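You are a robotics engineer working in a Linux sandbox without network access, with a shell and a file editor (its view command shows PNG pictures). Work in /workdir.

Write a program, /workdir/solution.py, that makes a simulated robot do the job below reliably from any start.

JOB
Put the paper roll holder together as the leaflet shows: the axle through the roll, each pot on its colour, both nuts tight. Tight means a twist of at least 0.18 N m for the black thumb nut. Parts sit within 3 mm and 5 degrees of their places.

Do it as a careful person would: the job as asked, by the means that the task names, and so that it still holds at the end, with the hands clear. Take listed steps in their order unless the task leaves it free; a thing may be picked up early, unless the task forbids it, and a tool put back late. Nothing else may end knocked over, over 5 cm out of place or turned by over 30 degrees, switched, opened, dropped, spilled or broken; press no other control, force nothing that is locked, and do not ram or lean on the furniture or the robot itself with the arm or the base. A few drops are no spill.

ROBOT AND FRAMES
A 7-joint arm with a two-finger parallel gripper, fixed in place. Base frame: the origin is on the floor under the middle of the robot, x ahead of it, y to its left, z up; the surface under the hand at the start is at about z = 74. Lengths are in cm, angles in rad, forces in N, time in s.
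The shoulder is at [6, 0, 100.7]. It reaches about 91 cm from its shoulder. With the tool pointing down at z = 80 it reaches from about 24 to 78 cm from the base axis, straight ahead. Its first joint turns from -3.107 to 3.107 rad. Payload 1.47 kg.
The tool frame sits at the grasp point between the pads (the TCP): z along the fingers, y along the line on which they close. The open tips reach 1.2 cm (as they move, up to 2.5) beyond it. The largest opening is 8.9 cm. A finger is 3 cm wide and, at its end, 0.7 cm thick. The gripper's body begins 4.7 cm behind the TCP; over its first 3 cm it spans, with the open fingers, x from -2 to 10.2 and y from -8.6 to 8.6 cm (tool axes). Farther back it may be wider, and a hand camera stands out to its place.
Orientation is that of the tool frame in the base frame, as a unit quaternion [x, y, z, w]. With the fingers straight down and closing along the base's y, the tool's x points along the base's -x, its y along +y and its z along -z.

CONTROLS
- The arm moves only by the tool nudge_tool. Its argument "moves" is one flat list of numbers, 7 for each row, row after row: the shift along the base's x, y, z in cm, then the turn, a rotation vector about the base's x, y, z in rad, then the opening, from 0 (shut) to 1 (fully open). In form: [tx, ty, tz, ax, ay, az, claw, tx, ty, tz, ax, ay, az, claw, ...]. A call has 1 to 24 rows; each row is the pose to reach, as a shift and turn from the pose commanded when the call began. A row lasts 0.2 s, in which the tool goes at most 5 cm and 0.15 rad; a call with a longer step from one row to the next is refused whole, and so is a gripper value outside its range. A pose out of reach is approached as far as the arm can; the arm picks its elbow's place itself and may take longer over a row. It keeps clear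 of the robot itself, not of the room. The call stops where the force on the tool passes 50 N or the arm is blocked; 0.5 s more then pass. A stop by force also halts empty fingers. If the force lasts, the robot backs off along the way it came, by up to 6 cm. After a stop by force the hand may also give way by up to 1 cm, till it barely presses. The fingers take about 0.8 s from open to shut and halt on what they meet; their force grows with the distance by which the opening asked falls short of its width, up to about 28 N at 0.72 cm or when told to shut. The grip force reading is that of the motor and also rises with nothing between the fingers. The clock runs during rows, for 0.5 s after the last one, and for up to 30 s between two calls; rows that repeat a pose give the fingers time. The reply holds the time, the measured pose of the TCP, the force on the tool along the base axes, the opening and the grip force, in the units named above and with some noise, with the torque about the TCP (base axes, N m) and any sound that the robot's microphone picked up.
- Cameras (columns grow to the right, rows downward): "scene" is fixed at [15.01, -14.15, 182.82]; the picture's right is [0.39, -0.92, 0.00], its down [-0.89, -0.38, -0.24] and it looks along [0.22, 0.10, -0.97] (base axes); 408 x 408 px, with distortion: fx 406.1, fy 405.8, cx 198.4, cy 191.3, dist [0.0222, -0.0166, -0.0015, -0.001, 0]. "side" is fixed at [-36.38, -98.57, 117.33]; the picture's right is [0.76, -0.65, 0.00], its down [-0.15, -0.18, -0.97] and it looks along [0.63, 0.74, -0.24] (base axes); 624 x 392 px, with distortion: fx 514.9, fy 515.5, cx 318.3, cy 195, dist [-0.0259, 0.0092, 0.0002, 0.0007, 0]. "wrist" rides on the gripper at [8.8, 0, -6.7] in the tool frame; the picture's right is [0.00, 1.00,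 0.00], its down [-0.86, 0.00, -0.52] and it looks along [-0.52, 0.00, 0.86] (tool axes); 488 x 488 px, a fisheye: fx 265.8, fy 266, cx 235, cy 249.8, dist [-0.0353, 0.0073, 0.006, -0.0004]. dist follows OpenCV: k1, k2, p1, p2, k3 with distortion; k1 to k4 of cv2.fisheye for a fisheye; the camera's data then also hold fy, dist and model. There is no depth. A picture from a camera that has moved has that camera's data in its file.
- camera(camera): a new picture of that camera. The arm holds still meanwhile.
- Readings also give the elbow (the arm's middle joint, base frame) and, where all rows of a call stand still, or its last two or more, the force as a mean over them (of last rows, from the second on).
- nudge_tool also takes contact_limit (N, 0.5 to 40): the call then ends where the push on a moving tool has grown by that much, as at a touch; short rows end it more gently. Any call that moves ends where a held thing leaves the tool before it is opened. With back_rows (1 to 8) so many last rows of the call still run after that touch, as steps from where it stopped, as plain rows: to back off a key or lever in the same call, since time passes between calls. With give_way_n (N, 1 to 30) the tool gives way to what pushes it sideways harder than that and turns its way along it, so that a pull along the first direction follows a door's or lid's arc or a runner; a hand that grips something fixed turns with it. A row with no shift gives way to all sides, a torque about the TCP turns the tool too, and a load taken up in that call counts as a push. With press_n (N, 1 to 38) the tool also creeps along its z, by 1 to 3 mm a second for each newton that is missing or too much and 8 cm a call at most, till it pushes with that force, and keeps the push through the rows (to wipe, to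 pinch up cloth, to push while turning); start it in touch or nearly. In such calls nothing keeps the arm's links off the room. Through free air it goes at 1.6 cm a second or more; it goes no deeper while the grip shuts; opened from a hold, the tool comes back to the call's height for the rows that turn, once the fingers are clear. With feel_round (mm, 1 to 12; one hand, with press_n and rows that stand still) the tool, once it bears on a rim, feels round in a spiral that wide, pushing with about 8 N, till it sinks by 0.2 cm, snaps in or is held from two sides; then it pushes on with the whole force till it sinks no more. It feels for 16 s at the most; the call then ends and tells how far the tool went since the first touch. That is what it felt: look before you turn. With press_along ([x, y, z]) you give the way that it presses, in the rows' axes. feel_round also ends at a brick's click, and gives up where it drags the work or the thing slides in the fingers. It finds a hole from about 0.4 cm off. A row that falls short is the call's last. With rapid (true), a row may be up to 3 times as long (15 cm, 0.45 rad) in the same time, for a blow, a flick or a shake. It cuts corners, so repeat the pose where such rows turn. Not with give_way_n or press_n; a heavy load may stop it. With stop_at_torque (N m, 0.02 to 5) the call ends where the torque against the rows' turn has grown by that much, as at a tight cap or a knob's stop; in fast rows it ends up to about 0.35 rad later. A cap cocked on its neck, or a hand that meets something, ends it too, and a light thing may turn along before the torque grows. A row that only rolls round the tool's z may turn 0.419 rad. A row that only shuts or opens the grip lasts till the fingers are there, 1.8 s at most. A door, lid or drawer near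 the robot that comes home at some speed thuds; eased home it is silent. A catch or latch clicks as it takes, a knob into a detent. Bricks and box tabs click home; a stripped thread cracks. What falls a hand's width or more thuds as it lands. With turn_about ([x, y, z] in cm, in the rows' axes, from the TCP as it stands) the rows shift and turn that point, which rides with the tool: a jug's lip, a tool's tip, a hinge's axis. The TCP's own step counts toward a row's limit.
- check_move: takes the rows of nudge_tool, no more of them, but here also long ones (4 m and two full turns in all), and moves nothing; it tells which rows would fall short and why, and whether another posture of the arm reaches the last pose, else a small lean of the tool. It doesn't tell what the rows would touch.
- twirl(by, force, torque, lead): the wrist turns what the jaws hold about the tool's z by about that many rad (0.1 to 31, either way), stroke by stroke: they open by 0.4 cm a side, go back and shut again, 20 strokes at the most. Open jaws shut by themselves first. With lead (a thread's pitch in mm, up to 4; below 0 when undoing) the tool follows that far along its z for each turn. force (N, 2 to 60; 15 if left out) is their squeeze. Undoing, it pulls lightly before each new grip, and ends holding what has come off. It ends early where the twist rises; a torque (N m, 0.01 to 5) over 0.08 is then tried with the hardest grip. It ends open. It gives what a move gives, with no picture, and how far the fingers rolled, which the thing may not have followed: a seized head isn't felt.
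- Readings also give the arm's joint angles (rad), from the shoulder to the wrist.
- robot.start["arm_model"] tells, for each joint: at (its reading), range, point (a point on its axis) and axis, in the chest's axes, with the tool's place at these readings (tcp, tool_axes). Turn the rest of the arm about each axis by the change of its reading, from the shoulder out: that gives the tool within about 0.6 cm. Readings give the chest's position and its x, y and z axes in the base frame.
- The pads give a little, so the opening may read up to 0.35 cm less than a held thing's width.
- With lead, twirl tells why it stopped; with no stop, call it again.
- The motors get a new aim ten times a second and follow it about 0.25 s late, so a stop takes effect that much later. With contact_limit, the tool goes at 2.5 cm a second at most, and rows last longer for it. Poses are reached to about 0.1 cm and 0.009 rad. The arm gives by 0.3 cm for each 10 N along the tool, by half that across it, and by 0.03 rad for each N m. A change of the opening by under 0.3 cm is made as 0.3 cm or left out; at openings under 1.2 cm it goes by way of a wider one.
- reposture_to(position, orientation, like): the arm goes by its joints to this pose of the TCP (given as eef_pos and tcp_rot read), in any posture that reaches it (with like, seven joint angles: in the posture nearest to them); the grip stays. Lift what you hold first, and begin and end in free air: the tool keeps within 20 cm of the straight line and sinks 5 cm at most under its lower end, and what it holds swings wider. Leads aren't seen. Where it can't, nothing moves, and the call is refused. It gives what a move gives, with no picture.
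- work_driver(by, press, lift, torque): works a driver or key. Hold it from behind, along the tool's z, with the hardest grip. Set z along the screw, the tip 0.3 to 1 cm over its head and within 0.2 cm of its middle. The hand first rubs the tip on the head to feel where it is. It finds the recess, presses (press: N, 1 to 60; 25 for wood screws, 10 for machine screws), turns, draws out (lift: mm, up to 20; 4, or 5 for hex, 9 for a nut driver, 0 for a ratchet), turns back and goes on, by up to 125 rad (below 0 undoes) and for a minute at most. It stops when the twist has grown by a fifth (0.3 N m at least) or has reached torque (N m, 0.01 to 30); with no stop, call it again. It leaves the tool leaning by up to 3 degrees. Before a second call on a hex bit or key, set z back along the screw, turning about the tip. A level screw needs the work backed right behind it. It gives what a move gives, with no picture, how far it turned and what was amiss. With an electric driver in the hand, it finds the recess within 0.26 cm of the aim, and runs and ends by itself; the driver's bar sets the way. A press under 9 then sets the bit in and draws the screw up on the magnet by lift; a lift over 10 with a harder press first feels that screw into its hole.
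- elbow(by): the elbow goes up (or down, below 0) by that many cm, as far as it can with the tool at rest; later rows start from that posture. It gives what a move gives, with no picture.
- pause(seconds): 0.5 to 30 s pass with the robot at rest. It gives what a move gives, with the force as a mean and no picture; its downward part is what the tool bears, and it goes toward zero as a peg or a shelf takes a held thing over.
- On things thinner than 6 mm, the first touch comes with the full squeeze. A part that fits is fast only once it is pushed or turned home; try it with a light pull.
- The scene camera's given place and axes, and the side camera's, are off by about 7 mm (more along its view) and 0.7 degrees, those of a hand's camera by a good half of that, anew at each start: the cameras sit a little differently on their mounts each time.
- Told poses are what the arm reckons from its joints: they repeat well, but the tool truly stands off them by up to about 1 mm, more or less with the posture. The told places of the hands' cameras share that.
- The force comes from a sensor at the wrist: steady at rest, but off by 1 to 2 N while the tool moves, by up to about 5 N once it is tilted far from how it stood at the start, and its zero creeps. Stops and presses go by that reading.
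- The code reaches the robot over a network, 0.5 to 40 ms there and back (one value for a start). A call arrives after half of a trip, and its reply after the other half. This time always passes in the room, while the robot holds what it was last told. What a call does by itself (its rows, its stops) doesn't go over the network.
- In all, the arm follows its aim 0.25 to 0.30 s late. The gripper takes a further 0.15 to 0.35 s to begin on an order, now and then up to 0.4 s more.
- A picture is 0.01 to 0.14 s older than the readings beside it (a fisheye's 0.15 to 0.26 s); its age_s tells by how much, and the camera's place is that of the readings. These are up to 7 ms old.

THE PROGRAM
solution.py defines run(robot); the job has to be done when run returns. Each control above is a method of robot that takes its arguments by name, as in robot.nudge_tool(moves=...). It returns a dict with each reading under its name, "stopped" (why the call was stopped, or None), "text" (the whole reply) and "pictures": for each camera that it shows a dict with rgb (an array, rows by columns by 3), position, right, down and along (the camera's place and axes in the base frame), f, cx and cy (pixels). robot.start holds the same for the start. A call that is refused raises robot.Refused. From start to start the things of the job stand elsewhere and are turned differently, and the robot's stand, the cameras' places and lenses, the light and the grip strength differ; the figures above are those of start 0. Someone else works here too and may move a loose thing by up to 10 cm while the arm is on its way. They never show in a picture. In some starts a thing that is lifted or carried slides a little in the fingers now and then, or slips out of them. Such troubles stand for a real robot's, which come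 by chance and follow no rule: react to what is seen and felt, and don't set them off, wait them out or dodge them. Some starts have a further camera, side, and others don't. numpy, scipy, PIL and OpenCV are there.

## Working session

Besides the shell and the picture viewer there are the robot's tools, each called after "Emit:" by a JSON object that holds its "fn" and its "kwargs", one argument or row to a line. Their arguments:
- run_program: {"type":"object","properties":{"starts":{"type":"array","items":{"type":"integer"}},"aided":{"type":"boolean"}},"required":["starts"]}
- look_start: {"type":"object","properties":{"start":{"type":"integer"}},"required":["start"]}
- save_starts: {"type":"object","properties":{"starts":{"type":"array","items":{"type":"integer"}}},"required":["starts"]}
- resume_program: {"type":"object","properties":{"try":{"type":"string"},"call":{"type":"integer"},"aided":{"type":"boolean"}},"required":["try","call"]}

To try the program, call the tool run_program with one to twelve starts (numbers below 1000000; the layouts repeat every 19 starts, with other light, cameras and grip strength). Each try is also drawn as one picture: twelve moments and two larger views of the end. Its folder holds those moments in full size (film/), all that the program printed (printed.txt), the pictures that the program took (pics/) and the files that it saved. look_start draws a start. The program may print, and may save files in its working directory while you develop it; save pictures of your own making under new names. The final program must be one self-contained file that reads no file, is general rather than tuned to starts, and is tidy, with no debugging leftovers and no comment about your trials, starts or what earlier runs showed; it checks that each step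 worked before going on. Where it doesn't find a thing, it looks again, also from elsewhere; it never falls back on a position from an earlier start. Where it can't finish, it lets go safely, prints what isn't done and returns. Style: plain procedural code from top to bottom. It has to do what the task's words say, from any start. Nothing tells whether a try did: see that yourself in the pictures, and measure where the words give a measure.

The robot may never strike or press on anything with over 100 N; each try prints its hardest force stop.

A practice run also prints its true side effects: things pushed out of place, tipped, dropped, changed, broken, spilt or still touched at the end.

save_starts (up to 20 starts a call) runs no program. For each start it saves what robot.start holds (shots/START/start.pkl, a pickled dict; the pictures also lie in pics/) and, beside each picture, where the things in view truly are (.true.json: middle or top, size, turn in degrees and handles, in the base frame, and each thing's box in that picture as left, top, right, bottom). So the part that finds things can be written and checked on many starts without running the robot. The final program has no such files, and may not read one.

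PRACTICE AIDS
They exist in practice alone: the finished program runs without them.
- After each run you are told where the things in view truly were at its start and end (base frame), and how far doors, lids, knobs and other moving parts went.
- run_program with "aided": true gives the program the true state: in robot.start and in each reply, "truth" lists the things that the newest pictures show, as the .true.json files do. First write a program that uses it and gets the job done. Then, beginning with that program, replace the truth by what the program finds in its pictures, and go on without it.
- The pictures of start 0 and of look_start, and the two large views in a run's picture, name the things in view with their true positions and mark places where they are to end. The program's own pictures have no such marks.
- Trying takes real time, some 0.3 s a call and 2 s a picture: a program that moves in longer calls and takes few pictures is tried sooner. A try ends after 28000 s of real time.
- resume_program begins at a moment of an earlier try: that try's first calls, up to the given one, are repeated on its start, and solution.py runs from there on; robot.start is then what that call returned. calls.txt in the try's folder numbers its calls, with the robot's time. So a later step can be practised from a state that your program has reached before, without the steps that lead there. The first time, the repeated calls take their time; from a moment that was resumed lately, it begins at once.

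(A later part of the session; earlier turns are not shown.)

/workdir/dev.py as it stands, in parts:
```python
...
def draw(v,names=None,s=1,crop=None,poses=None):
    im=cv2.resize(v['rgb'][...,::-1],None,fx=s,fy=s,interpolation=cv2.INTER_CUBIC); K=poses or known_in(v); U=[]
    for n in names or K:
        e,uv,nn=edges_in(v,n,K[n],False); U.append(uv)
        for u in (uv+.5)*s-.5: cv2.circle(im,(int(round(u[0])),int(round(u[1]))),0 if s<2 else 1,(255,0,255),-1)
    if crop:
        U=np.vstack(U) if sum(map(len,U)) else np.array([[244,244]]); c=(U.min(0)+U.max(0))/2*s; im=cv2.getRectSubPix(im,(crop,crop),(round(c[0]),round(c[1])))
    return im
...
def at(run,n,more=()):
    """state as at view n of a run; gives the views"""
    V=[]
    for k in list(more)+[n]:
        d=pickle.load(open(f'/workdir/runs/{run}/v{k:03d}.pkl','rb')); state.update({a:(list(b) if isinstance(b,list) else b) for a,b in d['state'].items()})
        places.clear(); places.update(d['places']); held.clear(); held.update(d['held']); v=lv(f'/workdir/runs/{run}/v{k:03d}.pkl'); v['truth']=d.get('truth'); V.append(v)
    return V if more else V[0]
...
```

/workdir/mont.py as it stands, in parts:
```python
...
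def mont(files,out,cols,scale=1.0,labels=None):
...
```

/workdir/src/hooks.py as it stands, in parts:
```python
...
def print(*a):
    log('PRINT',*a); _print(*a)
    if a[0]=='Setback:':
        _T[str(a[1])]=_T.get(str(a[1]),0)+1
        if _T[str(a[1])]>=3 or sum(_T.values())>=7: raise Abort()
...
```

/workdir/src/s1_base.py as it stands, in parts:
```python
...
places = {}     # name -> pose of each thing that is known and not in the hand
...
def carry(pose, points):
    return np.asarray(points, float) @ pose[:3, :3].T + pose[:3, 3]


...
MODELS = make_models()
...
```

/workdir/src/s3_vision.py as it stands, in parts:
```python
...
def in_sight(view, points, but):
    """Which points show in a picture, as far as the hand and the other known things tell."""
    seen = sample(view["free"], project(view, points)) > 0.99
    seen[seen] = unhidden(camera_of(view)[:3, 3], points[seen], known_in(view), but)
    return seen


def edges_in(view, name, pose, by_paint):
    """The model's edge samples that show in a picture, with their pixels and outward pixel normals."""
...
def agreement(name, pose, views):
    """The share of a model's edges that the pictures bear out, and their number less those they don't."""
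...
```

```bash
cd /workdir; for s in 39 40; do echo "=== $s"; grep -v '^   \. ' runs/016_start$s/log.txt | awk '/STEP roll/{f=1} f' | grep -v 'recheck base' | cut -c1-170 | head -80; done
```

```text
=== 39
[312 t499 c151] ==== STEP roll
[320 t511 c153] measure roll True 0.81 [50.61 45.33 77.94] yaw1.1 tilt0.0 ERR[-0.09 -0.07 -0.06] y1.0 t0
[326 t520 c154]  recheck roll True [50.58 45.33 77.94] yaw1.1 tilt0.0 ERR[-0.12 -0.07 -0.06] y1.0 t0
[326 t520 c156] measure axle True 0.80 [50.64 37.13 77.55] yaw1.2 tilt0.0 ERR[-0.16 -0.07 -0.05] y1.0 t0
[326 t520 c156] feed_axle
[326 t520 c156] pick axle 1.6 [ 2.25 -0.    2.9 ] [47.24 37.06 78.93] hd1 lean30
[339 t537 c156]  regauge axle [ 2.25 -0.    2.9 ] ERR[-0.09  0.05  0.04] y1.0 t1
[344 t544 c157]  regauge axle [ 2.25 -0.    2.9 ] ERR[-0.12  0.04 -0.01] y1.0 t1
[344 t544 c157]  recheck roll True [50.63 45.34 77.94] yaw1.0 tilt0.0 ERR[-0.07 -0.06 -0.06] y1.0 t0
[345 t544 c157] brought axle [36.94 45.09 79.32] hd1 lean30
[349 t549 c157]  recheck roll True [50.68 45.35 77.94] yaw1.1 tilt0.0 ERR[-0.02 -0.05 -0.06] y1.0 t0
[350 t554 c157] release
[352 t558 c157] push_axle
[360 t573 c157] ==== STEP roll
[368 t582 c158] measure roll True 0.85 [50.81 45.33 77.94] yaw1.1 tilt0.0 ERR[-0.09 -0.07 -0.06] y1.0 t0
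[378 t592 c159]  recheck roll True [50.82 45.33 77.94] yaw1.0 tilt0.0 ERR[-0.08 -0.07 -0.06] y1.0 t0
[378 t592 c160] axle_in (array([-0.04,  0.02, -0.17]), 'ERR[ 0.08 -0.05 -0.03] y1.0 t2')
[378 t592 c160] pick roll 5.6 [-1.5  0.   0.6] [52.32 45.35 78.54] hd1 lean0
[391 t611 c161]  regauge roll [-1.5  0.   0.6] ERR[-0.01  0.02 -0.04] y1.0 t0
[398 t620 c161]  regauge roll [-1.5  0.   0.6] ERR[-0.   -0.11 -0.  ] y82.0 t0
[406 t631 c162] measure base True 0.88 [41.63  2.32 76.24] yaw-98.4 tilt0.1 ERR[-0.07  0.02  0.14] y-98.0 t0
[411 t639 c162]  regauge roll [-1.5  0.   0.6] ERR[ 0.   -0.11  0.  ] y82.0 t0
[419 t650 c163] measure base True 0.85 [41.62  2.35 76.24] yaw-98.4 tilt0.1 ERR[-0.08  0.05  0.14] y-98.0 t0
[424 t658 c163]  regauge roll [-1.5  0.   0.6] ERR[ 0.04 -0.05 -0.02] y82.0 t0
[432 t668 c164] measure base True 0.88 [41.63  2.31 76.24] yaw-98.3 tilt0.1 ERR[-0.07  0.01  0.14] y-98.0 t0
[437 t676 c165]  regauge roll [-1.5  0.   0.6] ERR[ 0.04 -0.07 -0.03] y82.0 t0
[445 t687 c166] measure base True 0.89 [41.62  2.33 76.24] yaw-98.3 tilt0.1 ERR[-0.08  0.03  0.14] y-98.0 t0
[445 t687 c166] PRINT Setback: the roll did not get to its place
[445 t687 c166] free_hand
[450 t694 c166]  regauge roll [-1.5  0.   0.6] ERR[ 0.03  0.01 -0.05] y1.0 t0
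[451 t695 c166] brought roll [52.29 45.27 78.54] hd1 lean0
[453 t700 c166] lower short 0.04
[453 t700 c166] release
[455 t703 c166] ==== STEP roll
[462 t711 c167] measure roll True 0.83 [50.72 45.3  77.95] yaw1.2 tilt0.0 ERR[-0.08 -0.1  -0.05] y1.0 t0
[472 t720 c168]  recheck roll True [50.76 45.33 77.95] yaw1.0 tilt0.0 ERR[-0.04 -0.07 -0.05] y1.0 t0
[472 t720 c169] axle_in (array([-0.04,  0.01, -0.2 ]), 'ERR[ 0.01 -0.06 -0.05] y1.0 t1')
[472 t720 c170] pick roll 5.6 [-1.5  0.   0.6] [52.26 45.36 78.55] hd1 lean0
[485 t738 c170]  regauge roll [-1.5  0.   0.6] ERR[-0.04  0.02 -0.01] y1.0 t0
[492 t747 c171]  regauge roll [-1.5  0.   0.6] ERR[ 0.03 -0.08 -0.06] y82.0 t0
[500 t757 c172] measure base True 0.88 [41.63  2.32 76.24] yaw-98.3 tilt0.1 ERR[-0.07  0.02  0.14] y-98.0 t0
[505 t766 c173]  regauge roll [-1.5  0.   0.6] ERR[ 0.01 -0.07 -0.04] y82.0 t0
[513 t776 c174] measure base True 0.86 [41.66  2.32 76.24] yaw-98.3 tilt0.1 ERR[-0.04  0.02  0.14] y-98.0 t0
[518 t785 c174]  regauge roll [-1.5  0.   0.6] ERR[-0.04 -0.04 -0.06] y82.0 t0
[526 t796 c176] measure base True 0.88 [41.63  2.33 76.24] yaw-98.3 tilt0.1 ERR[-0.07  0.03  0.14] y-98.0 t0
[531 t804 c176]  regauge roll [-1.5  0.   0.6] ERR[ 0.01 -0.06 -0.  ] y82.0 t0
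[539 t814 c177] measure base True 0.88 [41.63  2.31 76.24] yaw-98.3 tilt0.1 ERR[-0.07  0.01  0.14] y-98.0 t0
[539 t814 c177] PRINT Setback: the roll did not get to its place
[539 t814 c177] free_hand
[544 t821 c177]  regauge roll [-1.5  0.   0.6] ERR[-0.01 -0.06 -0.08] y1.0 t0
[545 t822 c178] brought roll [52.3  45.25 78.54] hd1 lean0
[547 t827 c178] lower short 0.53
[547 t827 c178] release
[549 t829 c178] ==== STEP roll
[556 t838 c180] measure roll True 0.93 [50.78 45.27 78.31] yaw0.6 tilt1.6 ERR[-0.02 -0.03  0.01] y1.0 t2
[566 t849 c181]  recheck roll True [50.8  45.27 78.31] yaw0.6 tilt1.6 ERR[ 0.   -0.03  0.01] y1.0 t2
[566 t849 c184] axle_in (array([-0.04, -0.01, -0.2 ]), 'ERR[ 0.07 -0.03  0.01] y1.0 t4')
[566 t849 c184] pick roll 5.6 [-1.5  0.   0.6] [52.28 45.29 78.96] hd1 lean2
[579 t869 c185]  regauge roll [-1.5  0.   0.6] ERR[-0.04  0.02  0.03] y1.0 t3
[586 t878 c186]  regauge roll [-1.5  0.   0.6] ERR[-0.06 -0.1  -0.04] y82.0 t2
[594 t889 c187] measure base True 0.80 [41.78  2.35 76.24] yaw-98.8 tilt0.1 ERR[0.08 0.05 0.14] y-98.0 t0
[599 t897 c188]  regauge roll [-1.5  0.   0.6] ERR[-0.02 -0.02  0.05] y81.0 t2
[607 t908 c189] measure base True 0.87 [41.62  2.32 76.24] yaw-98.3 tilt0.0 ERR[-0.08  0.02  0.14] y-98.0 t0
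[612 t917 c190]  regauge roll [-1.5  0.   0.6] ERR[ 0.01 -0.06 -0.04] y82.0 t2
[620 t928 c192] measure base True 0.88 [41.64  2.33 76.24] yaw-98.3 tilt0.0 ERR[-0.06  0.03  0.14] y-98.0 t0
[625 t937 c193]  regauge roll [-1.5  0.   0.6] ERR[ 0.01 -0.06 -0.05] y82.0 t2
[633 t948 c194] measure base True 0.85 [41.61  2.33 76.24] yaw-98.3 tilt0.0 ERR[-0.09  0.03  0.14] y-98.0 t0
[633 t948 c194] PRINT Setback: the roll did not get to its place
[633 t948 c194] ABORT
=== 40
[476 t836 c279] ==== STEP roll
[484 t865 c281] measure roll True 0.94 [ 8.08 74.43 78.08] yaw46.1 tilt0.1 ERR[0.08 0.13 0.08] y46.0 t0
[491 t876 c282]  recheck roll True [ 8.12 74.4  78.08] yaw46.3 tilt0.1 ERR[0.12 0.1  0.08] y46.0 t0
[491 t876 c289] measure axle True 0.65 [14.08 68.73 77.55] yaw46.2 tilt0.0 ERR[ 0.18  0.13 -0.05] y46.0 t0
[491 t876 c289] feed_axle
[491 t876 c289] pick axle 1.6 [ 2.25 -0.    2.9 ] [11.73 66.28 78.94] hd46 lean30
[504 t900 c290]  regauge axle [ 2.25 -0.    2.9 ] ERR[ 0.05  0.18 -0.05] y46.0 t1
[509 t906 c291]  regauge axle [ 2.25 -0.    2.9 ] ERR[0.13 0.18 0.02] y46.0 t1
[509 t906 c291]  recheck roll True [ 8.06 74.29 78.08] yaw46.3 tilt0.1 ERR[ 0.06 -0.01  0.08] y46.0 t0
[510 t907 c291] brought axle [-1.41 64.39 79.44] hd46 lean30
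[514 t912 c291]  recheck roll True [ 8.13 74.35 78.08] yaw46.4 tilt0.1 ERR[0.13 0.05 0.08] y46.0 t0
[515 t917 c291] release
[517 t919 c291] push_axle
[525 t934 c291] ==== STEP roll
[532 t941 c293] measure roll True 0.92 [ 8.19 74.5  78.08] yaw46.3 tilt0.0 ERR[0.09 0.1  0.08] y46.0 t0
[542 t955 c294]  recheck roll True [ 8.18 74.51 78.08] yaw46.4 tilt0.0 ERR[0.08 0.11 0.08] y46.0 t0
[542 t955 c299] axle_in (array([ 0.02,  0.04, -0.23]), 'ERR[0.06 0.15 0.05] y46.0 t2')
[542 t955 c299] pick roll 5.6 [-1.45 -0.    0.99] [ 7.04 73.31 78.66] hd-134 lean15
[555 t976 c300]  regauge roll [-1.45 -0.    0.99] ERR[0.11 0.09 0.16] y46.0 t0
[561 t986 c303]   slid? 0.61 0.66
[561 t986 c303]  regauge roll [-1.45 -0.    0.99] ERR[-0.02 -0.05  0.12] y-127.0 t0
[562 t989 c304] brought roll [33.27 46.21 81.31] hd53 lean15
[564 t990 c304] axle_in (array([ 0.61, -0.06, -0.16]), 'ERR[0.32 0.34 0.17] y-127.0 t0')
[567 t998 c304] lower short 0.38
[569 t1018 c304] sink False
[572 t1020 c307]   slid? 0.68 0.61
[572 t1020 c307]  regauge roll [-1.45 -0.    0.99] ERR[-0.03 -0.02  0.13] y-128.0 t0
[573 t1024 c307] brought roll [33.26 46.22 81.31] hd53 lean15
[575 t1025 c308] axle_in None
[575 t1025 c308] PRINT Setback: the axle does not go into the cheeks
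[575 t1025 c308] free_hand
[581 t1034 c310]  regauge roll [-1.45 -0.    0.99] ERR[0.08 0.18 0.16] y46.0 t1
[582 t1036 c310] brought roll [ 7.16 73.5  78.66] hd-134 lean15
[584 t1039 c310] lower short 0.34
[584 t1039 c310] release
[586 t1042 c310] ==== STEP roll
[594 t1053 c313] measure roll True 0.93 [ 8.32 74.68 78.4 ] yaw-133.9 tilt1.7 ERR[0.12 0.08 0.1 ] y46.0 t2
[604 t1069 c314]  recheck roll True [ 8.34 74.66 78.4 ] yaw-133.7 tilt1.7 ERR[0.14 0.06 0.1 ] y46.0 t2
[604 t1069 c316] axle_in (array([ 0.59, -0.01, -0.2 ]), 'ERR[0.13 0.05 0.08] y46.0 t14')
[604 t1069 c316] push_axle
[612 t1084 c316] ==== STEP roll
[619 t1091 c319] measure roll True 0.96 [ 8.33 74.65 78.4 ] yaw-133.9 tilt1.8 ERR[0.13 0.05 0.1 ] y46.0 t2
[629 t1107 c320]  recheck roll True [ 8.34 74.68 78.4 ] yaw-133.8 tilt1.8 ERR[0.14 0.08 0.1 ] y46.0 t2
[629 t1107 c323] axle_in (array([-0.12, -0.02, -0.17]), 'ERR[0.11 0.09 0.13] y46.0 t14')
[629 t1107 c323] pick roll 5.6 [-1.45  0.    0.21] [ 9.26 75.64 79.02] hd46 lean17
[642 t1127 c324]  regauge roll [-1.45  0.    0.21] ERR[0.08 0.14 0.15] y46.0 t2
[650 t1137 c328]   slid? 0.76 0.77
[650 t1137 c328]  regauge roll [-1.45  0.    0.21] ERR[0.06 0.11 0.14] y53.0 t1
[651 t1141 c328] brought roll [33.08 45.99 81.31] hd53 lean15
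[653 t1142 c329] axle_in (array([ 0.11, -0.07, -0.2 ]), 'ERR[0.08 0.05 0.13] y53.0 t15')
[656 t1150 c329] lower short 0.36
[658 t1170 c329] sink False
[661 t1172 c329]  regauge roll [-1.45  0.    0.21] ERR[0.14 0.15 0.11] y52.0 t1
[662 t1174 c330] brought roll [33.06 45.99 81.31] hd53 lean15
[664 t1175 c330] axle_in (array([ 0.3 , -0.  , -0.22]), 'ERR[0.07 0.09 0.  ] y53.0 t2')
[667 t1183 c330] lower short 0.35
[669 t1203 c330] sink False
[672 t1205 c330]  regauge roll [-1.45  0.    0.21] ERR[0.1  0.17 0.11] y53.0 t2
[673 t1206 c331] brought roll [33.08 45.99 81.31] hd53 lean15
[675 t1207 c331] axle_in (array([ 0.52, -0.05, -0.21]), 'ERR[0.06 0.08 0.07] y53.0 t3')
[678 t1215 c331] lower short 0.35
[680 t1235 c331] sink False
[680 t1235 c331] PRINT Setback: the axle does not go into the cheeks
[680 t1235 c331] free_hand
[686 t1243 c332]  regauge roll [-1.45  0.    0.21] ERR[0.15 0.1  0.07] y14.0 t1
[687 t1244 c332] brought roll [64.74 18.07 79.19] hd14 lean15
[689 t1248 c332] lower short 0.05
[689 t1248 c332] release
[691 t1251 c332] ==== STEP roll
[699 t1260 c333]  recheck axle False [64.01 17.83 78.45] yaw14.0 tilt0.0 ERR[ 0.01 -0.37  0.05] y14.0 t29
[699 t1260 c334] measure roll True 0.89 [63.38 18.01 78.56] yaw14.0 tilt0.0 ERR[ 0.18  0.01 -0.04] y14.0 t7
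[710 t1272 c335]  recheck roll True [63.44 18.   78.56] yaw13.8 tilt0.0 ERR[ 0.24  0.   -0.04] y14.0 t7
[710 t1272 c339] axle_in (array([ 0.79, -0.01, -0.2 ]), 'ERR[ 0.21 -0.01 -0.04] y14.0 t29')
[710 t1272 c339] push_axle
[710 t1272 c339] PRINT Setback: there is no way to push the axle in
[710 t1272 c339] free_hand
[710 t1272 c339] ==== STEP roll
[718 t1286 c341] measure roll True 0.85 [63.38 18.02 78.57] yaw14.0 tilt0.0 ERR[ 0.18  0.02 -0.03] y14.0 t7
[729 t1298 c342]  recheck roll True [63.34 18.02 78.57] yaw13.9 tilt0.0 ERR[ 0.14  0.02 -0.03] y14.0 t7
[729 t1298 c346] axle_in (array([ 0.69, -0.02, -0.2 ]), 'ERR[ 0.01 -0.03 -0.03] y14.0 t29')
```

```bash
cd /workdir; awk '/\[510 t779/{f=1} f' runs/016_start38/log.txt | grep -v -e 'view v' | cut -c1-190 | head -75
```

```text
[510 t779 c222] release
   . 511 nudge_tool  t780 [28.17 51.36 79.3 ] F[-0.2  0.5  0.2] M[-0.05 -0.02 -0.03] w2.57 j2.00 
   . 512 nudge_tool  t782 [25.26 51.74 84.39] F[-0.1  0.6  0.1] M[-0.07 -0.02 -0.04] w2.57 j1.97 
[512 t782 c222] push_axle
   . 513 nudge_tool  t784 [25.26 51.74 84.39] F[-0.2  0.6  0. ] M[-0.07 -0.03 -0.04] w0.00 j1.97 
   . 514 nudge_tool  t785 [25.26 51.69 88.65] F[-0.1  0.5 -0.1] M[-0.06 -0.02 -0.05] w0.00 j1.91 
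   . 515 reposture_to  t786 [16.84 52.9  88.26] F[-0.1  0.5  0.1] M[-0.07 -0.01  0.01] w0.00 j1.51 
   . 516 nudge_tool  t787 [16.79 52.84 83.95] F[-0.2  0.6  0.3] M[-0.09 -0.03  0.  ] w0.00 j1.51 
   . 517 nudge_tool {'contact_limit': 5} t790 [16.8  52.83 79.9 ] F[-0.2  0.6  0.1] M[-0.09 -0.04  0.01] w0.00 j1.51 
   . 518 nudge_tool {'contact_limit': 5} t795 [28.63 51.32 79.94] F[-0.5  0.5  0.1] M[-0.08 -0.07  0.01] w0.00 j1.28 
   . 519 nudge_tool  t796 [27.95 51.45 79.92] F[-0.3  0.4  0.1] M[-0.05 -0.05  0.01] w0.00 j1.29 
   . 520 nudge_tool  t797 [28.   51.36 85.91] F[ 0.1  0.6 -0.1] M[-0.09  0.01  0.01] w0.00 j1.30 
[520 t797 c222] ==== STEP roll
   . 521 nudge_tool  t798 [27.96 51.35 88.22] F[-0.1  0.9 -0.4] M[-0.12 -0.01  0.  ] w0.00 j1.30 
   . 522 reposture_to  t800 [45.   49.51 90.72] F[-0.4  0.6  0. ] M[-0.08 -0.07  0.  ] w0.00 j0.90 
   . 525 reposture_to  t805 [40.29 52.44 90.74] F[-0.1  0.4 -0.1] M[-0.05 -0.03  0.  ] w0.00 j-1.09 
[527 t806 c225] measure roll True 0.80 [41.7  49.55 77.83] yaw-7.6 tilt0.0 ERR[ 0.   -0.25 -0.17] y-7.0 t2
   . 528 reposture_to  t810 [29.6  51.75 88.22] F[0.  0.4 0. ] M[-0.06  0.    0.  ] w0.00 j-0.94 
   . 529 nudge_tool  t811 [29.64 51.75 86.35] F[-0.4  0.6  0.2] M[-0.08 -0.07  0.  ] w0.00 j-0.94 
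   . 532 nudge_tool  t813 [29.6  51.7  88.16] F[-0.1  0.5 -0.2] M[-0.07 -0.02 -0.01] w0.00 j-0.94 
   . 533 reposture_to  t814 [41.72 52.05 88.61] F[-0.4  0.5 -0.4] M[-0.07 -0.08  0.  ] w0.00 j-1.11 
   . 534 reposture_to  t816 [53.22 48.62 88.27] F[0.2 0.5 0.4] M[-0.07  0.03  0.  ] w0.00 j-1.29 
   . 535 nudge_tool  t817 [53.18 48.58 86.41] F[-0.3  0.4 -0.2] M[-0.07 -0.04  0.  ] w0.00 j-1.29 
[537 t818 c226]  recheck roll True [41.73 49.61 77.83] yaw-7.4 tilt0.0 ERR[ 0.03 -0.19 -0.17] y-7.0 t6
[537 t818 c228] axle_in (array([ 0.57,  0.02, -0.2 ]), 'ERR[-0.09 -0.15 -0.17] y-7.0 t24')
[537 t818 c228] push_axle
   . 538 nudge_tool  t821 [53.2 48.6 86.4] F[-0.2  0.4  0. ] M[-0.05 -0.03  0.  ] w0.00 j-1.29 
   . 539 nudge_tool  t822 [53.24 48.59 88.25] F[-0.3  0.3  0.2] M[-0.05 -0.06  0.  ] w0.00 j-1.28 
   . 540 reposture_to  t824 [57.05 47.59 88.2 ] F[-0.2  0.5  0. ] M[-0.06 -0.04  0.  ] w0.00 j-2.24 
   . 541 nudge_tool  t824 [57.08 47.61 83.92] F[-0.3  0.5 -0.2] M[-0.06 -0.06  0.  ] w0.00 j-2.24 
   . 542 nudge_tool {'contact_limit': 5} t827 [57.1  47.6  79.93] F[-0.3  0.5 -0.2] M[-0.07 -0.06  0.  ] w0.00 j-2.24 
   . 543 nudge_tool {'contact_limit': 5} t828 [54.97 47.85 79.93] F[-0.1  0.7 -0.2] M[-0.09 -0.02  0.  ] w0.00 j-2.21 
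   . 544 nudge_tool  t829 [55.56 47.76 79.85] F[-0.4  0.6 -0.2] M[-0.08 -0.08  0.  ] w0.00 j-2.21 
   . 545 nudge_tool  t830 [55.58 47.71 85.87] F[ 0.1  0.5 -0.3] M[-0.07  0.01 -0.01] w0.00 j-2.23 
[545 t830 c228] ==== STEP roll
   . 546 nudge_tool  t831 [55.53 47.78 88.01] F[-0.3  0.4 -1. ] M[-0.05 -0.04  0.  ] w0.00 j-2.23 
   . 547 reposture_to  t832 [47.23 50.04 89.86] F[-0.5  0.3 -0.1] M[-0.04 -0.08  0.01] w0.00 j-2.17 
   . 548 reposture_to  t834 [38.41 49.66 90.7 ] F[-0.4  0.9 -0.1] M[-0.12 -0.06  0.  ] w0.00 j-2.14 
   . 551 reposture_to  t838 [43.43 52.37 90.66] F[-0.4  0.5 -0.1] M[-0.07 -0.07  0.01] w0.00 j-0.10 
[553 t839 c229] measure roll True 0.82 [41.71 49.57 77.85] yaw-7.7 tilt0.0 ERR[ 0.01 -0.23 -0.15] y-7.0 t3
   . 554 reposture_to  t841 [30.31 51.67 88.23] F[-0.3  0.7 -0.1] M[-0.09 -0.03  0.01] w0.00 j0.10 
   . 555 nudge_tool  t842 [30.33 51.73 86.41] F[-0.4  0.5  0. ] M[-0.07 -0.05  0.01] w0.00 j0.10 
   . 558 nudge_tool  t844 [30.29 51.68 88.2 ] F[-0.3  0.6 -0.3] M[-0.09 -0.05  0.  ] w0.00 j0.10 
   . 559 reposture_to  t846 [42.41 51.99 88.6 ] F[ 0.   0.4 -0.3] M[-0.06  0.    0.  ] w0.00 j-0.08 
   . 560 reposture_to  t847 [53.9  48.53 88.18] F[0.1 0.2 0.1] M[-0.02 -0.01  0.01] w0.00 j-0.25 
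   . 561 nudge_tool  t848 [53.84 48.52 86.37] F[-0.4  0.5 -0.2] M[-0.07 -0.06  0.01] w0.00 j-0.25 
[563 t849 c230]  recheck roll True [41.68 49.58 77.85] yaw-7.4 tilt0.0 ERR[-0.02 -0.22 -0.15] y-7.0 t3
[563 t849 c232] axle_in (array([ 0.46,  0.02, -0.21]), 'ERR[ 0.04 -0.17 -0.17] y-7.0 t17')
[563 t849 c232] push_axle
   . 564 nudge_tool  t852 [53.85 48.52 86.38] F[-0.3  0.6  0. ] M[-0.07 -0.05  0.01] w0.00 j-0.25 
   . 565 nudge_tool  t853 [53.88 48.43 88.07] F[-0.1  0.3 -0.4] M[-0.04 -0.01  0.  ] w0.00 j-0.25 
   . 566 reposture_to  t856 [56.92 47.62 88.24] F[-0.2  0.6 -0.2] M[-0.07 -0.03  0.  ] w0.00 j-2.23 
   . 567 nudge_tool  t857 [56.92 47.62 83.99] F[0.1 0.6 0.1] M[-0.09  0.01  0.01] w0.00 j-2.25 
   . 568 nudge_tool {'contact_limit': 5} t859 [56.9  47.59 80.  ] F[-0.1  0.4 -0.1] M[-0.05 -0.02  0.  ] w0.00 j-2.24 
   . 569 nudge_tool {'contact_limit': 5} t861 [54.98 47.81 79.9 ] F[-0.2  0.3 -0.1] M[-0.04 -0.04  0.01] w0.00 j-2.22 
   . 570 nudge_tool  t862 [55.56 47.76 79.91] F[-0.1  0.7  0. ] M[-0.09 -0.02  0.  ] w0.00 j-2.23 
   . 571 nudge_tool  t863 [55.51 47.79 85.9 ] F[-0.3  0.3 -0.5] M[-0.04 -0.05  0.  ] w0.00 j-2.22 
[571 t863 c233] ==== STEP roll
   . 572 nudge_tool  t864 [55.59 47.72 88.15] F[-0.1  0.6 -0.1] M[-0.07 -0.02  0.01] w0.00 j-2.22 
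   . 573 reposture_to  t866 [47.08 50.1  89.82] F[-0.2  0.8  0.2] M[-0.12 -0.03  0.01] w0.00 j-2.18 
   . 574 reposture_to  t867 [38.39 49.67 90.68] F[0.1 0.4 0.1] M[-0.06 -0.01  0.  ] w0.00 j-2.15 
   . 577 reposture_to  t871 [43.37 52.34 90.68] F[-0.2  0.8  0.3] M[-0.11 -0.03  0.  ] w0.00 j-0.09 
[579 t872 c234] measure roll True 0.84 [41.71 49.57 77.84] yaw-7.6 tilt0.0 ERR[ 0.11 -0.23 -0.16] y-7.0 t7
   . 580 reposture_to  t876 [30.29 51.64 88.27] F[-0.2  0.6  0.1] M[-0.07 -0.02  0.  ] w0.00 j0.10 
   . 581 nudge_tool  t877 [30.34 51.64 86.44] F[-0.3  0.5  0. ] M[-0.07 -0.05  0.  ] w0.00 j0.10 
   . 584 nudge_tool  t879 [30.36 51.61 88.28] F[-0.1  0.9  0.2] M[-0.12 -0.01  0.  ] w0.00 j0.10 
   . 585 reposture_to  t880 [42.56 51.92 88.62] F[-0.3  0.1 -0.5] M[-0.01 -0.05  0.  ] w0.00 j-0.08 
   . 586 reposture_to  t882 [53.94 48.59 88.3 ] F[-0.4  0.4 -0.2] M[-0.04 -0.07  0.  ] w0.00 j-0.25 
   . 587 nudge_tool  t883 [53.83 48.53 86.45] F[-0.6  0.3 -0.4] M[-0.04 -0.09  0.  ] w0.00 j-0.25 
[589 t884 c235]  recheck roll True [41.67 49.59 77.84] yaw-7.4 tilt0.0 ERR[ 0.07 -0.21 -0.16] y-7.0 t1
[589 t884 c239] axle_in (array([ 3.15,  0.01, -0.2 ]), 'ERR[ 2.69 -0.5  -0.16] y-7.0 t20')
[589 t884 c239] push_axle
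[589 t884 c239] PRINT Setback: there is no way to push the axle in
[589 t884 c239] free_hand
[589 t884 c239] ==== STEP roll
```

```bash
cd /workdir; for s in 46 47; do echo "=== $s"; grep -v '^   \. ' runs/016_start$s/log.txt | grep -n -B14 -A8 'Setback' | grep -v 'recheck base True' | cut -c1-170 | head -100; done
```

```text
=== 46
42-[122 t204 c128] measure yellow pot True 0.83 [57.38 15.66 78.14] yaw-95.0 tilt0.0 ERR[-0.12  0.06  0.04] y104.0 t0
43-[122 t204 c128] DONE yellow pot
44-[122 t204 c128] ==== STEP red pot
45-[130 t220 c132] measure red pot True 0.80 [ 42.73 -29.08  78.57] yaw-106.8 tilt0.0 ERR[-0.07  0.02 -0.03] y-95.0 t0
46-[130 t220 c132] pick red pot 5.0 [ 0.  -0.   1.1] [ 42.73 -29.08  79.67] hd-32 lean0
47-[142 t237 c132]  regauge red pot [ 0.  -0.   1.1] ERR[-0.18  0.13 -0.02] y-95.0 t0
48-[148 t246 c133]  regauge red pot [ 0.  -0.   1.1] ERR[-0.22 -0.07  0.07] y-25.0 t0
49-[148 t246 c133]  recheck base False [49.34 13.   76.25] yaw-96.3 tilt0.1 ERR[-0.06 -0.    0.15] y-96.0 t0
50-[155 t254 c134] measure base True 0.95 [49.29 13.02 76.24] yaw-96.4 tilt0.1 ERR[-0.11  0.02  0.14] y-96.0 t0
51-[160 t260 c134]  regauge red pot [ 0.  -0.   1.1] ERR[-0.15 -0.04  0.06] y-25.0 t0
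52-[160 t260 c134]  recheck base False [49.29 13.02 76.24] yaw-96.4 tilt0.1 ERR[-0.11  0.02  0.14] y-96.0 t0
53-[165 t266 c134]  travel failed [41.73 17.43 98.31] hd150 lean0
54-[169 t272 c135] measure base True 0.95 [49.28 13.01 76.25] yaw-96.4 tilt0.1 ERR[-0.12  0.01  0.15] y-96.0 t0
55:[171 t277 c135] PRINT Setback: the red pot did not get to its place
56-[171 t277 c135] free_hand
57-[173 t280 c135] ==== STEP green pot
58-[180 t289 c139] measure green pot True 0.73 [ 33.16 -21.24  78.57] yaw-164.9 tilt0.0 ERR[-0.04  0.06 -0.03] y-17.0 t0
59-[180 t289 c139] pick green pot 5.0 [ 0.  -0.   1.1] [ 33.16 -21.24  79.67] hd-45 lean0
60-[192 t306 c139]  regauge green pot [ 0.  -0.   1.1] ERR[-0.08  0.2  -0.05] y-17.0 t0
61-[198 t314 c140]  regauge green pot [ 0.  -0.   1.1] ERR[-0.17 -0.06  0.02] y66.0 t0
63-[199 t315 c140] brought green pot [56.53  8.65 79.13] hd39 lean0
--
142-[411 t633 c191] brought axle [31.65 53.98 79.37] hd8 lean30
143-[415 t638 c191]  recheck roll True [45.32 55.68 77.98] yaw7.0 tilt0.0 ERR[ 0.02 -0.02 -0.02] y7.0 t0
144-[416 t643 c191] release
145-[418 t646 c191] push_axle
146-[426 t661 c191] ==== STEP roll
147-[435 t672 c192] measure roll True 0.93 [45.13 55.75 77.96] yaw7.2 tilt0.0 ERR[-0.17  0.05 -0.04] y7.0 t0
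148-[445 t687 c193]  recheck roll True [45.14 55.81 77.96] yaw7.4 tilt0.1 ERR[-0.16  0.11 -0.04] y7.0 t0
149-[445 t687 c194] axle_in (array([ 0.2 ,  0.  , -0.18]), 'ERR[-0.06  0.14 -0.01] y7.0 t3')
150-[445 t687 c194] pick roll 5.6 [-1.5  0.   0.6] [46.63 56.   78.56] hd7 lean0
151-[458 t705 c195]  regauge roll [-1.5  0.   0.6] ERR[-0.22 -0.01 -0.03] y7.0 t0
152-[464 t712 c195]  regauge roll [-1.5  0.   0.6] ERR[-0.02 -0.05 -0.02] y83.0 t0
153-[464 t712 c195]  recheck base False [49.06 12.78 76.25] yaw-96.5 tilt0.1 ERR[-0.14  0.08  0.15] y-97.0 t0
154-[472 t723 c196] measure base False 0.40 [49.06 12.78 76.25] yaw-96.5 tilt0.1
155-[547 t842 c218] measure base False 0.34 [48.63 13.17 76.25] yaw-99.6 tilt0.0
156:[547 t842 c218] PRINT Setback: the base is not to be seen
157-[547 t842 c218] free_hand
158-[551 t847 c219]  regauge roll [-1.5  0.   0.6] ERR[-0.18  0.01  0.36] y7.0 t4
159-[552 t849 c219] brought roll [46.67 55.75 78.56] hd8 lean0
160-[554 t852 c219] lower short 0.70
161-[554 t852 c219] release
162-[556 t855 c219] ==== STEP roll
163-[564 t866 c220]  recheck axle False [45.35 55.68 78.49] yaw7.4 tilt0.3 ERR[-1.65 58.18 77.69] y104.0 t13
164-[564 t866 c221] measure roll True 0.80 [45.03 55.71 78.55] yaw7.9 tilt0.1 ERR[-0.27 -0.09  0.25] y7.0 t3
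165-[574 t880 c222]  recheck roll True [45.03 55.7  78.55] yaw8.0 tilt0.1 ERR[-0.27 -0.1   0.25] y7.0 t3
166-[574 t880 c224] axle_in None
167-[582 t893 c225]  recheck roll True [45.12 55.82 78.55] yaw7.0 tilt0.1 ERR[-0.18  0.02  0.25] y7.0 t3
168-[582 t893 c228] measure axle True 0.56 [44.05 53.33 78.53] yaw8.1 tilt0.0 ERR[-2.95 55.83 77.73] y104.0 t13
169-[582 t893 c228] feed_axle
170-[582 t893 c228] rearrange axle
171:[582 t893 c229] PRINT Setback: there is no room to take hold of the axle
172-[582 t893 c229] free_hand
173-[582 t893 c229] ==== STEP roll
174-[589 t907 c233] measure roll True 0.96 [45.13 55.79 78.4 ] yaw7.3 tilt1.5 ERR[-0.17 -0.01  0.1 ] y7.0 t3
175-[596 t921 c234]  recheck roll True [45.11 55.78 78.4 ] yaw7.5 tilt1.5 ERR[-0.19 -0.02  0.1 ] y7.0 t3
176-[596 t921 c242] measure axle True 0.43 [43.51 53.45 77.99] yaw8.3 tilt0.0 ERR[-3.49 55.95 77.19] y104.0 t13
177-[596 t921 c242] feed_axle
178-[596 t921 c242] rearrange axle
179:[596 t921 c243] PRINT Setback: there is no room to take hold of the axle
180-[596 t921 c243] free_hand
181-[596 t921 c243] ==== STEP roll
182-[603 t939 c244]  recheck axle False [43.51 53.45 77.99] yaw8.3 tilt0.0 ERR[-3.49 55.95 77.19] y104.0 t13
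183-[603 t939 c248] measure roll True 0.97 [45.11 55.78 78.38] yaw7.4 tilt1.6 ERR[-0.19 -0.02  0.08] y7.0 t3
184-[610 t954 c249]  recheck roll True [45.12 55.78 78.38] yaw7.4 tilt1.6 ERR[-0.18 -0.02  0.08] y7.0 t3
185-[610 t954 c258] measure axle True 0.47 [43.14 53.44 77.95] yaw6.9 tilt2.9 ERR[-3.86 55.94 77.15] y104.0 t13
186-[610 t954 c258] feed_axle
187-[610 t954 c258] rearrange axle
188:[610 t954 c259] PRINT Setback: there is no room to take hold of the axle
189-[610 t954 c259] ABORT
=== 47
52-[152 t258 c116] lower short 0.86
53-[154 t274 c116] sink False
54-[159 t277 c118]   slid? 0.60 0.97
55-[159 t277 c118]  regauge yellow pot [ 0.  -0.   1.1] ERR[-0.11 -0.07  0.22] y-135.0 t1
57-[160 t280 c118] brought yellow pot [48.47 16.37 79.07] hd44 lean0
58-[162 t283 c118] lower short 0.90
59-[164 t287 c118] sink False
60-[167 t289 c120]   slid? 0.64 0.97
61-[167 t289 c120]  regauge yellow pot [ 0.  -0.   1.1] ERR[-0.17 -0.12  0.24] y-136.0 t1
63-[168 t292 c120] brought yellow pot [48.47 16.37 79.07] hd44 lean0
64-[170 t295 c120] lower short 0.91
65-[172 t299 c120] sink False
66:[172 t299 c120] PRINT Setback: the yellow pot does not go into its seat
67-[172 t299 c120] free_hand
68-[178 t307 c120]  regauge yellow pot [ 0.  -0.   1.1] ERR[-0.18  0.1   0.27] y150.0 t0
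69-[179 t308 c120] brought yellow pot [ 49.05 -25.41  79.63] hd-31 lean0
70-[181 t311 c120] lower short 0.33
71-[181 t311 c120] release
72-[183 t314 c120] ==== STEP red pot
73-[190 t321 c121] measure red pot True 0.86 [ 38.34 -22.75  78.51] yaw8.4 tilt0.0 ERR[-0.06  0.05 -0.09] y137.0 t0
74-[190 t321 c121] pick red pot 5.0 [ 0.  -0.   1.1] [ 38.34 -22.75  79.61] hd-37 lean0
75-[202 t336 c122]  regauge red pot [ 0.  -0.   1.1] ERR[-0.08  0.08 -0.07] y137.0 t0
76-[208 t343 c122]  regauge red pot [ 0.  -0.   1.1] ERR[-0.14 -0.03 -0.12] y-153.0 t0
77-[208 t343 c122]  recheck base False [40.8  13.01 76.18] yaw-91.1 tilt0.1 ERR[-0.1   0.01  0.08] y-91.0 t0
78-[214 t350 c123] measure base True 0.96 [40.77 13.03 76.17] yaw-91.1 tilt0.1 ERR[-0.13  0.03  0.07] y-91.0 t0
79-[219 t357 c123]  regauge red pot [ 0.  -0.   1.1] ERR[-0.14 -0.03 -0.13] y-153.0 t0
80-[219 t357 c124]  recheck base False [40.77 13.03 76.17] yaw-91.1 tilt0.1 ERR[-0.13  0.03  0.07] y-91.0 t0
81-[225 t365 c124] measure base True 0.96 [40.77 13.04 76.18] yaw-91.1 tilt0.1 ERR[-0.13  0.04  0.08] y-91.0 t0
82-[230 t372 c125]  regauge red pot [ 0.  -0.   1.1] ERR[-0.07 -0.02 -0.12] y-153.0 t0
83-[230 t372 c125]  recheck base False [40.77 13.04 76.18] yaw-91.1 tilt0.1 ERR[-0.13  0.04  0.08] y-91.0 t0
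84-[236 t378 c125] measure base True 0.97 [40.75 13.02 76.17] yaw-91.1 tilt0.1 ERR[-0.15  0.02  0.07] y-91.0 t0
85-[241 t384 c126]  regauge red pot [ 0.  -0.   1.1] ERR[-0.12 -0.04 -0.09] y-153.0 t0
86-[241 t384 c126]  recheck base False [40.75 13.02 76.17] yaw-91.1 tilt0.1 ERR[-0.15  0.02  0.07] y-91.0 t0
87-[247 t391 c126] measure base True 0.96 [40.75 13.03 76.17] yaw-91.1 tilt0.1 ERR[-0.15  0.03  0.07] y-91.0 t0
88:[247 t391 c126] PRINT Setback: the red pot did not get to its place
89-[247 t391 c126] free_hand
90-[253 t399 c128]   slid? 0.37 0.99
91-[253 t399 c128]  regauge red pot [-0.31  0.05  2.32] ERR[-0.22  0.16 -0.08] y134.0 t0
92-[258 t404 c128]  regauge red pot [-0.31  0.05  2.32] ERR[-0.17  0.13 -0.06] y134.0 t1
93-[259 t405 c128] brought red pot [ 37.2  -25.3   80.86] hd-46 lean1
94-[261 t408 c128] lower short 0.00
95-[261 t408 c128] release
96-[263 t411 c128] ==== STEP yellow pot
--
173-[464 t757 c160] brought axle [27.6  54.42 79.28] hd-5 lean30
174-[468 t762 c160]  recheck roll True [41.27 53.19 77.89] yaw-5.2 tilt0.0 ERR[-0.03 -0.11 -0.11] y-5.0 t0
175-[469 t767 c160] release
176-[471 t770 c160] push_axle
177-[479 t784 c161] ==== STEP roll
178-[486 t794 c162] measure roll True 0.81 [41.36 53.24 77.88] yaw-5.1 tilt0.0 ERR[-0.14  0.04 -0.12] y-5.0 t0
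179-[495 t802 c162]  recheck roll True [41.41 53.25 77.88] yaw-5.0 tilt0.0 ERR[-0.09  0.05 -0.12] y-5.0 t0
180-[495 t802 c164] axle_in (array([-0.06,  0.01, -0.18]), 'ERR[ 0.04 -0.04 -0.1 ] y-5.0 t2')
181-[495 t802 c165] pick roll 5.6 [-1.5  0.   0.6] [42.9  53.12 78.48] hd-5 lean0
182-[508 t821 c165]  regauge roll [-1.5  0.   0.6] ERR[-0.13  0.   -0.04] y-5.0 t0
183-[515 t830 c166]  regauge roll [-1.5  0.   0.6] ERR[-0.03 -0.16 -0.08] y88.0 t0
185-[516 t831 c166] brought roll [40.46 14.29 81.25] hd88 lean0
186-[518 t832 c167] axle_in (array([-0.98,  0.02, -0.2 ]), 'ERR[-0.08 -0.9  -0.08] y88.0 t2')
187:[518 t832 c167] PRINT Setback: the axle does not go into the cheeks
188-[518 t832 c167] free_hand
189-[525 t840 c168]  regauge roll [-1.5  0.   0.6] ERR[-0.12  0.02  0.17] y-5.0 t2
190-[526 t842 c168] brought roll [42.85 53.06 78.48] hd-5 lean0
191-[528 t845 c168] lower short 0.59
192-[528 t845 c168] release
193-[530 t848 c168] ==== STEP roll
194-[537 t855 c168]  recheck axle False [40.45 53.32 78.26] yaw-5.0 tilt0.5 ERR[-0.95  0.12  0.16] y-5.0 t4
195-[537 t855 c171] measure roll True 0.71 [41.3  53.13 77.89] yaw-5.5 tilt0.1 ERR[-0.2  -0.07 -0.41] y-5.0 t3
--
203-[567 t898 c180] brought roll [40.45 14.24 80.86] hd88 lean2
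204-[569 t899 c180] axle_in (array([-0.01,  0.01, -0.21]), 'ERR[-0.01  0.07  0.21] y88.0 t8')
205-[572 t907 c180] lower short 0.47
206-[574 t927 c181] sink False
207-[577 t929 c181]  regauge roll [-1.46 -0.01  0.24] ERR[-0.04 -0.06  0.09] y88.0 t5
209-[578 t930 c181] brought roll [40.48 14.25 80.86] hd88 lean2
210-[580 t932 c182] axle_in (array([ 0.03,  0.04, -0.24]), 'ERR[-0.09 -0.03  0.14] y88.0 t31')
211-[583 t939 c182] lower short 0.58
212-[585 t959 c182] sink False
213-[588 t961 c182]  regauge roll [-1.46 -0.01  0.24] ERR[-0.08 -0.1   0.13] y88.0 t7
215-[589 t962 c182] brought roll [40.46 14.25 80.86] hd88 lean2
216-[591 t963 c183] axle_in None
217:[591 t963 c183] PRINT Setback: the axle does not go into the cheeks
218-[591 t963 c183] free_hand
219-[598 t972 c184]  regauge roll [-1.46 -0.01  0.24] ERR[-0.09  0.    0.09] y-5.0 t7
220-[599 t973 c184] brought roll [42.82 52.97 78.08] hd-5 lean2
221-[601 t977 c184] lower short 0.30
222-[601 t977 c184] release
223-[603 t980 c184] ==== STEP roll
224-[610 t987 c185] measure roll True 0.84 [41.32 53.22 77.88] yaw-5.1 tilt0.0 ERR[-0.08  0.02 -0.12] y-5.0 t19
225-[619 t996 c186]  recheck roll True [41.33 53.26 77.88] yaw-5.0 tilt0.0 ERR[ 0.03  0.06 -0.12] y-5.0 t17
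226-[619 t996 c188] axle_in None
227-[626 t1007 c189]  recheck roll True [41.18 53.24 77.88] yaw-5.0 tilt0.0 ERR[-0.12  0.04 -0.12] y-5.0 t14
228-[626 t1007 c191] measure axle True 0.74 [42.1  53.17 77.48] yaw-2.7 tilt0.0 ERR[ 0.2  -0.03 -0.32] y-5.0 t54
229-[626 t1007 c191] push_axle
230:[626 t1007 c191] PRINT Setback: there is no way to push the axle in
231-[626 t1007 c191] free_hand
232-[626 t1007 c191] ==== STEP roll
233-[632 t1015 c192]  recheck axle False [42.1  53.17 77.48] yaw-2.7 tilt0.0 ERR[ 0.3  -0.03 -0.32] y-5.0 t49
234-[632 t1015 c193] measure roll True 0.87 [41.14 53.24 77.89] yaw-5.0 tilt0.0 ERR[-0.06 -0.06 -0.11] y-5.0 t10
235-[638 t1023 c194]  recheck roll True [41.06 53.23 77.89] yaw-5.0 tilt0.0 ERR[-0.14 -0.07 -0.11] y-5.0 t18
236-[638 t1023 c197] measure axle True 0.71 [41.98 52.8  77.48] yaw-2.6 tilt0.0 ERR[ 0.18 -0.4  -0.32] y-5.0 t57
237-[638 t1023 c197] push_axle
```

```bash
cd /workdir; grep -E '^   \. (208|159) view' runs/016_start47/log.txt; grep -E '^   \. (398) view' runs/016_start39/log.txt;  grep -E '^   \. (414) view' runs/016_start38/log.txt; grep -E '^   \. (148) view' runs/016_start46/log.txt; grep -E '^   \. (518) view' runs/016_start47/log.txt; awk '/\[14[0-9] /{f=1} f' runs/016_start47/log.txt | head -40 | cut -c1-330; cat mont.py
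```

```text
   . 159 view v031
   . 208 view v038
   . 398 view v073
   . 414 view v084
   . 148 view v030
   . 518 view v097
[143 t246 c114]  regauge yellow pot [ 0.  -0.   1.1] ERR[-0.18  0.11 -0.17] y150.0 t0
   . 144 nudge_tool  t248 [ 44.67 -21.96  88.76] F[-0.2 -0.2 -0.5] M[ 0.04 -0.02  0.  ] w4.92 j0.06 
   . 145 reposture_to  t249 [51.17 -3.09 88.84] F[ 0.3 -0.1 -0.5] M[0.02 0.03 0.  ] w4.88 j-0.16 
   . 146 reposture_to  t251 [48.93 16.88 88.82] F[-0.1  0.  -0.4] M[ 0.02 -0.01  0.  ] w4.88 j-0.39 
   . 147 nudge_tool  t252 [48.92 16.79 82.59] F[-0.3 -0.1 -0.5] M[ 0.02 -0.04  0.  ] w4.88 j-0.39 
   . 149 view v030
[149 t253 c116]   slid? 0.64 0.96
[149 t253 c116]  regauge yellow pot [ 0.  -0.   1.1] ERR[-0.18 -0.11  0.23] y-135.0 t0
[149 t253 c116]  recheck base True [41.24 13.31 76.18] yaw-90.5 tilt0.1 ERR[-0.06  0.01  0.08] y-90.0 t0
   . 150 nudge_tool  t255 [48.92 16.79 82.63] F[-0.3 -0.1 -0.5] M[ 0.01 -0.03  0.  ] w4.88 j-0.39 
[150 t255 c116] brought yellow pot [48.88 16.75 79.07] hd45 lean0
   . 151 nudge_tool {'contact_limit': 5} t257 [48.9  16.75 80.57] F[-0.3 -0.2 -0.4] M[ 0.03 -0.04  0.  ] w4.88 j-0.39 
   . 152 nudge_tool {'contact_limit': 5} t258 [48.89 16.72 79.93] F[-0.4 -0.1 -0.6] M[ 0.   -0.01  0.  ] w4.88 j-0.39 stopped in row 6: the force on the tool changed by as much as was asked; the commanded pose now lies on the row's line, as far along as the tool got
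[152 t258 c116] lower short 0.86
   . 153 nudge_tool {'press_n': 12, 'feel_round': 3, 'press_along': [0, 0, -1]} t272 [48.3  16.22 79.47] F[-0.2 -1.5  8.1] M[ 0.17 -0.01  0.  ] w4.88 j-0.45  || .0001, 1.0]]
   . 154 nudge_tool  t274 [48.13 16.3  82.07] F[-0.3 -0.3 -0.5] M[ 0.05 -0.05  0.  ] w4.88 j-0.45 
[154 t274 c116] sink False
   . 155 nudge_tool  t275 [48.13 16.19 84.31] F[-0.5  0.  -0.4] M[ 0.   -0.07 -0.01] w4.88 j-0.45 
   . 156 reposture_to  t276 [48.98 16.76 84.81] F[ 0.  -0.4 -0.5] M[0.06 0.01 0.  ] w4.88 j-0.39 
   . 157 nudge_tool  t276 [48.9  16.73 82.59] F[-0.2 -0.2 -0.1] M[ 0.03 -0.03  0.  ] w4.88 j-0.39 
   . 159 view v031
[159 t277 c118]   slid? 0.60 0.97
[159 t277 c118]  regauge yellow pot [ 0.  -0.   1.1] ERR[-0.11 -0.07  0.22] y-135.0 t1
[159 t277 c118]  recheck base True [40.81 13.01 76.18] yaw-91.1 tilt0.1 ERR[-0.09  0.01  0.08] y-91.0 t0
   . 160 nudge_tool  t280 [48.52 16.35 82.62] F[ 0.  -0.1 -0.3] M[0.03 0.01 0.  ] w4.88 j-0.39 
[160 t280 c118] brought yellow pot [48.47 16.37 79.07] hd44 lean0
   . 161 nudge_tool {'contact_limit': 5} t281 [48.49 16.38 80.59] F[-0.2 -0.2 -0.5] M[ 0.04 -0.02  0.  ] w4.88 j-0.38 
   . 162 nudge_tool {'contact_limit': 5} t283 [48.47 16.33 79.97] F[-0.5 -0.8  0.1] M[0.05 0.01 0.01] w4.88 j-0.38 stopped in row 5: the force on the tool changed by as much as was asked; the commanded pose now lies on the row's line, as far along as the tool got
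[162 t283 c118] lower short 0.90
   . 163 nudge_tool {'press_n': 12, 'feel_round': 3, 'press_along': [0, 0, -1]} t285 [48.43 16.26 79.46] F[-0.4 -0.5  0.7] M[ 0.06 -0.02  0.01] w4.88 j-0.39 stopped in row 3: it sank and bears again, or is held from two sides; the commanded pose is now the measured one || topped in row 3: it sank and bears again, or is held from
   . 164 nudge_tool  t287 [48.46 16.29 82.57] F[-0.1 -0.1 -0.3] M[0.02 0.   0.  ] w4.88 j-0.40 
[164 t287 c118] sink False
   . 165 nudge_tool  t288 [48.54 16.38 82.55] F[-0.2 -0.4 -0.4] M[ 0.06 -0.03  0.  ] w4.88 j-0.38 
   . 167 view v032
[167 t289 c120]   slid? 0.64 0.97
[167 t289 c120]  regauge yellow pot [ 0.  -0.   1.1] ERR[-0.17 -0.12  0.24] y-136.0 t1
[167 t289 c120]  recheck base True [40.8  13.01 76.18] yaw-91.1 tilt0.1 ERR[-0.1   0.01  0.08] y-91.0 t0
   . 168 nudge_tool  t292 [48.53 16.38 82.54] F[-0.3 -0.4 -0.3] M[ 0.07 -0.03  0.  ] w4.88 j-0.38 
[168 t292 c120] brought yellow pot [48.47 16.37 79.07] hd44 lean0
   . 169 nudge_tool {'contact_limit': 5} t293 [48.51 16.36 80.52] F[-0.3 -0.1 -0.4] M[ 0.02 -0.04  0.01] w4.88 j-0.38 
import cv2, numpy as np, sys
def mont(files,out,cols,scale=1.0,labels=None):
    ims=[cv2.imread(f) if isinstance(f,str) else f for f in files]
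    ims=[cv2.resize(i,None,fx=scale,fy=scale,interpolation=cv2.INTER_CUBIC if scale>1 else cv2.INTER_AREA) for i in ims]
    h=max(i.shape[0] for i in ims); w=max(i.shape[1] for i in ims)
    rows=(len(ims)+cols-1)//cols
    M=np.zeros((rows*h,cols*w,3),np.uint8)
    for k,i in enumerate(ims):
        i=i.copy()
        if labels: cv2.putText(i,str(labels[k]),(3,15),0,0.5,(0,0,255),2)
        M[k//cols*h:k//cols*h+i.shape[0],k%cols*w:k%cols*w+i.shape[1]]=i
    cv2.imwrite(out,M)
```

```bash
cd /workdir; cat > t13.py <<'E'
from dev import *
ims=[]
for run,n in (('016_start47',38),('016_start39',73),('016_start46',30),('016_start38',84),('016_start47',97),('016_start41',69)):
    v=at(run,n); ims.append(draw(v,s=1))
    e,px,nn=edges_in(v,'base',places['base'],False)
    cloud = MODELS['base']["cloud"]; inside = carry(places['base'], 0.7 * cloud[::len(cloud) // 40 + 1] + 0.3 * cloud.mean(axis=0))
    print(run,n,len(e),agreement('base',places['base'],[v]),in_sight(v,inside,['base']).sum())
mont(ims,'v/a.png',3)
E
OMP_NUM_THREADS=1 python3 t13.py
```

```text
016_start47 38 129 (np.float64(0.0), np.float64(-58.050000000000004)) 1
016_start39 73 82 (np.float64(0.0), np.float64(-36.9)) 0
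016_start46 30 150 (np.float64(0.31439437297207334), np.float64(-20.340844054189)) 3
016_start38 84 0 (np.float64(0.0), np.float64(0.0)) 0
016_start47 97 87 (np.float64(0.9354275450882514), np.float64(42.23219642267788)) 7
016_start41 69 86 (np.float64(0.6428013137934506), np.float64(16.580912986236747)) 5
```

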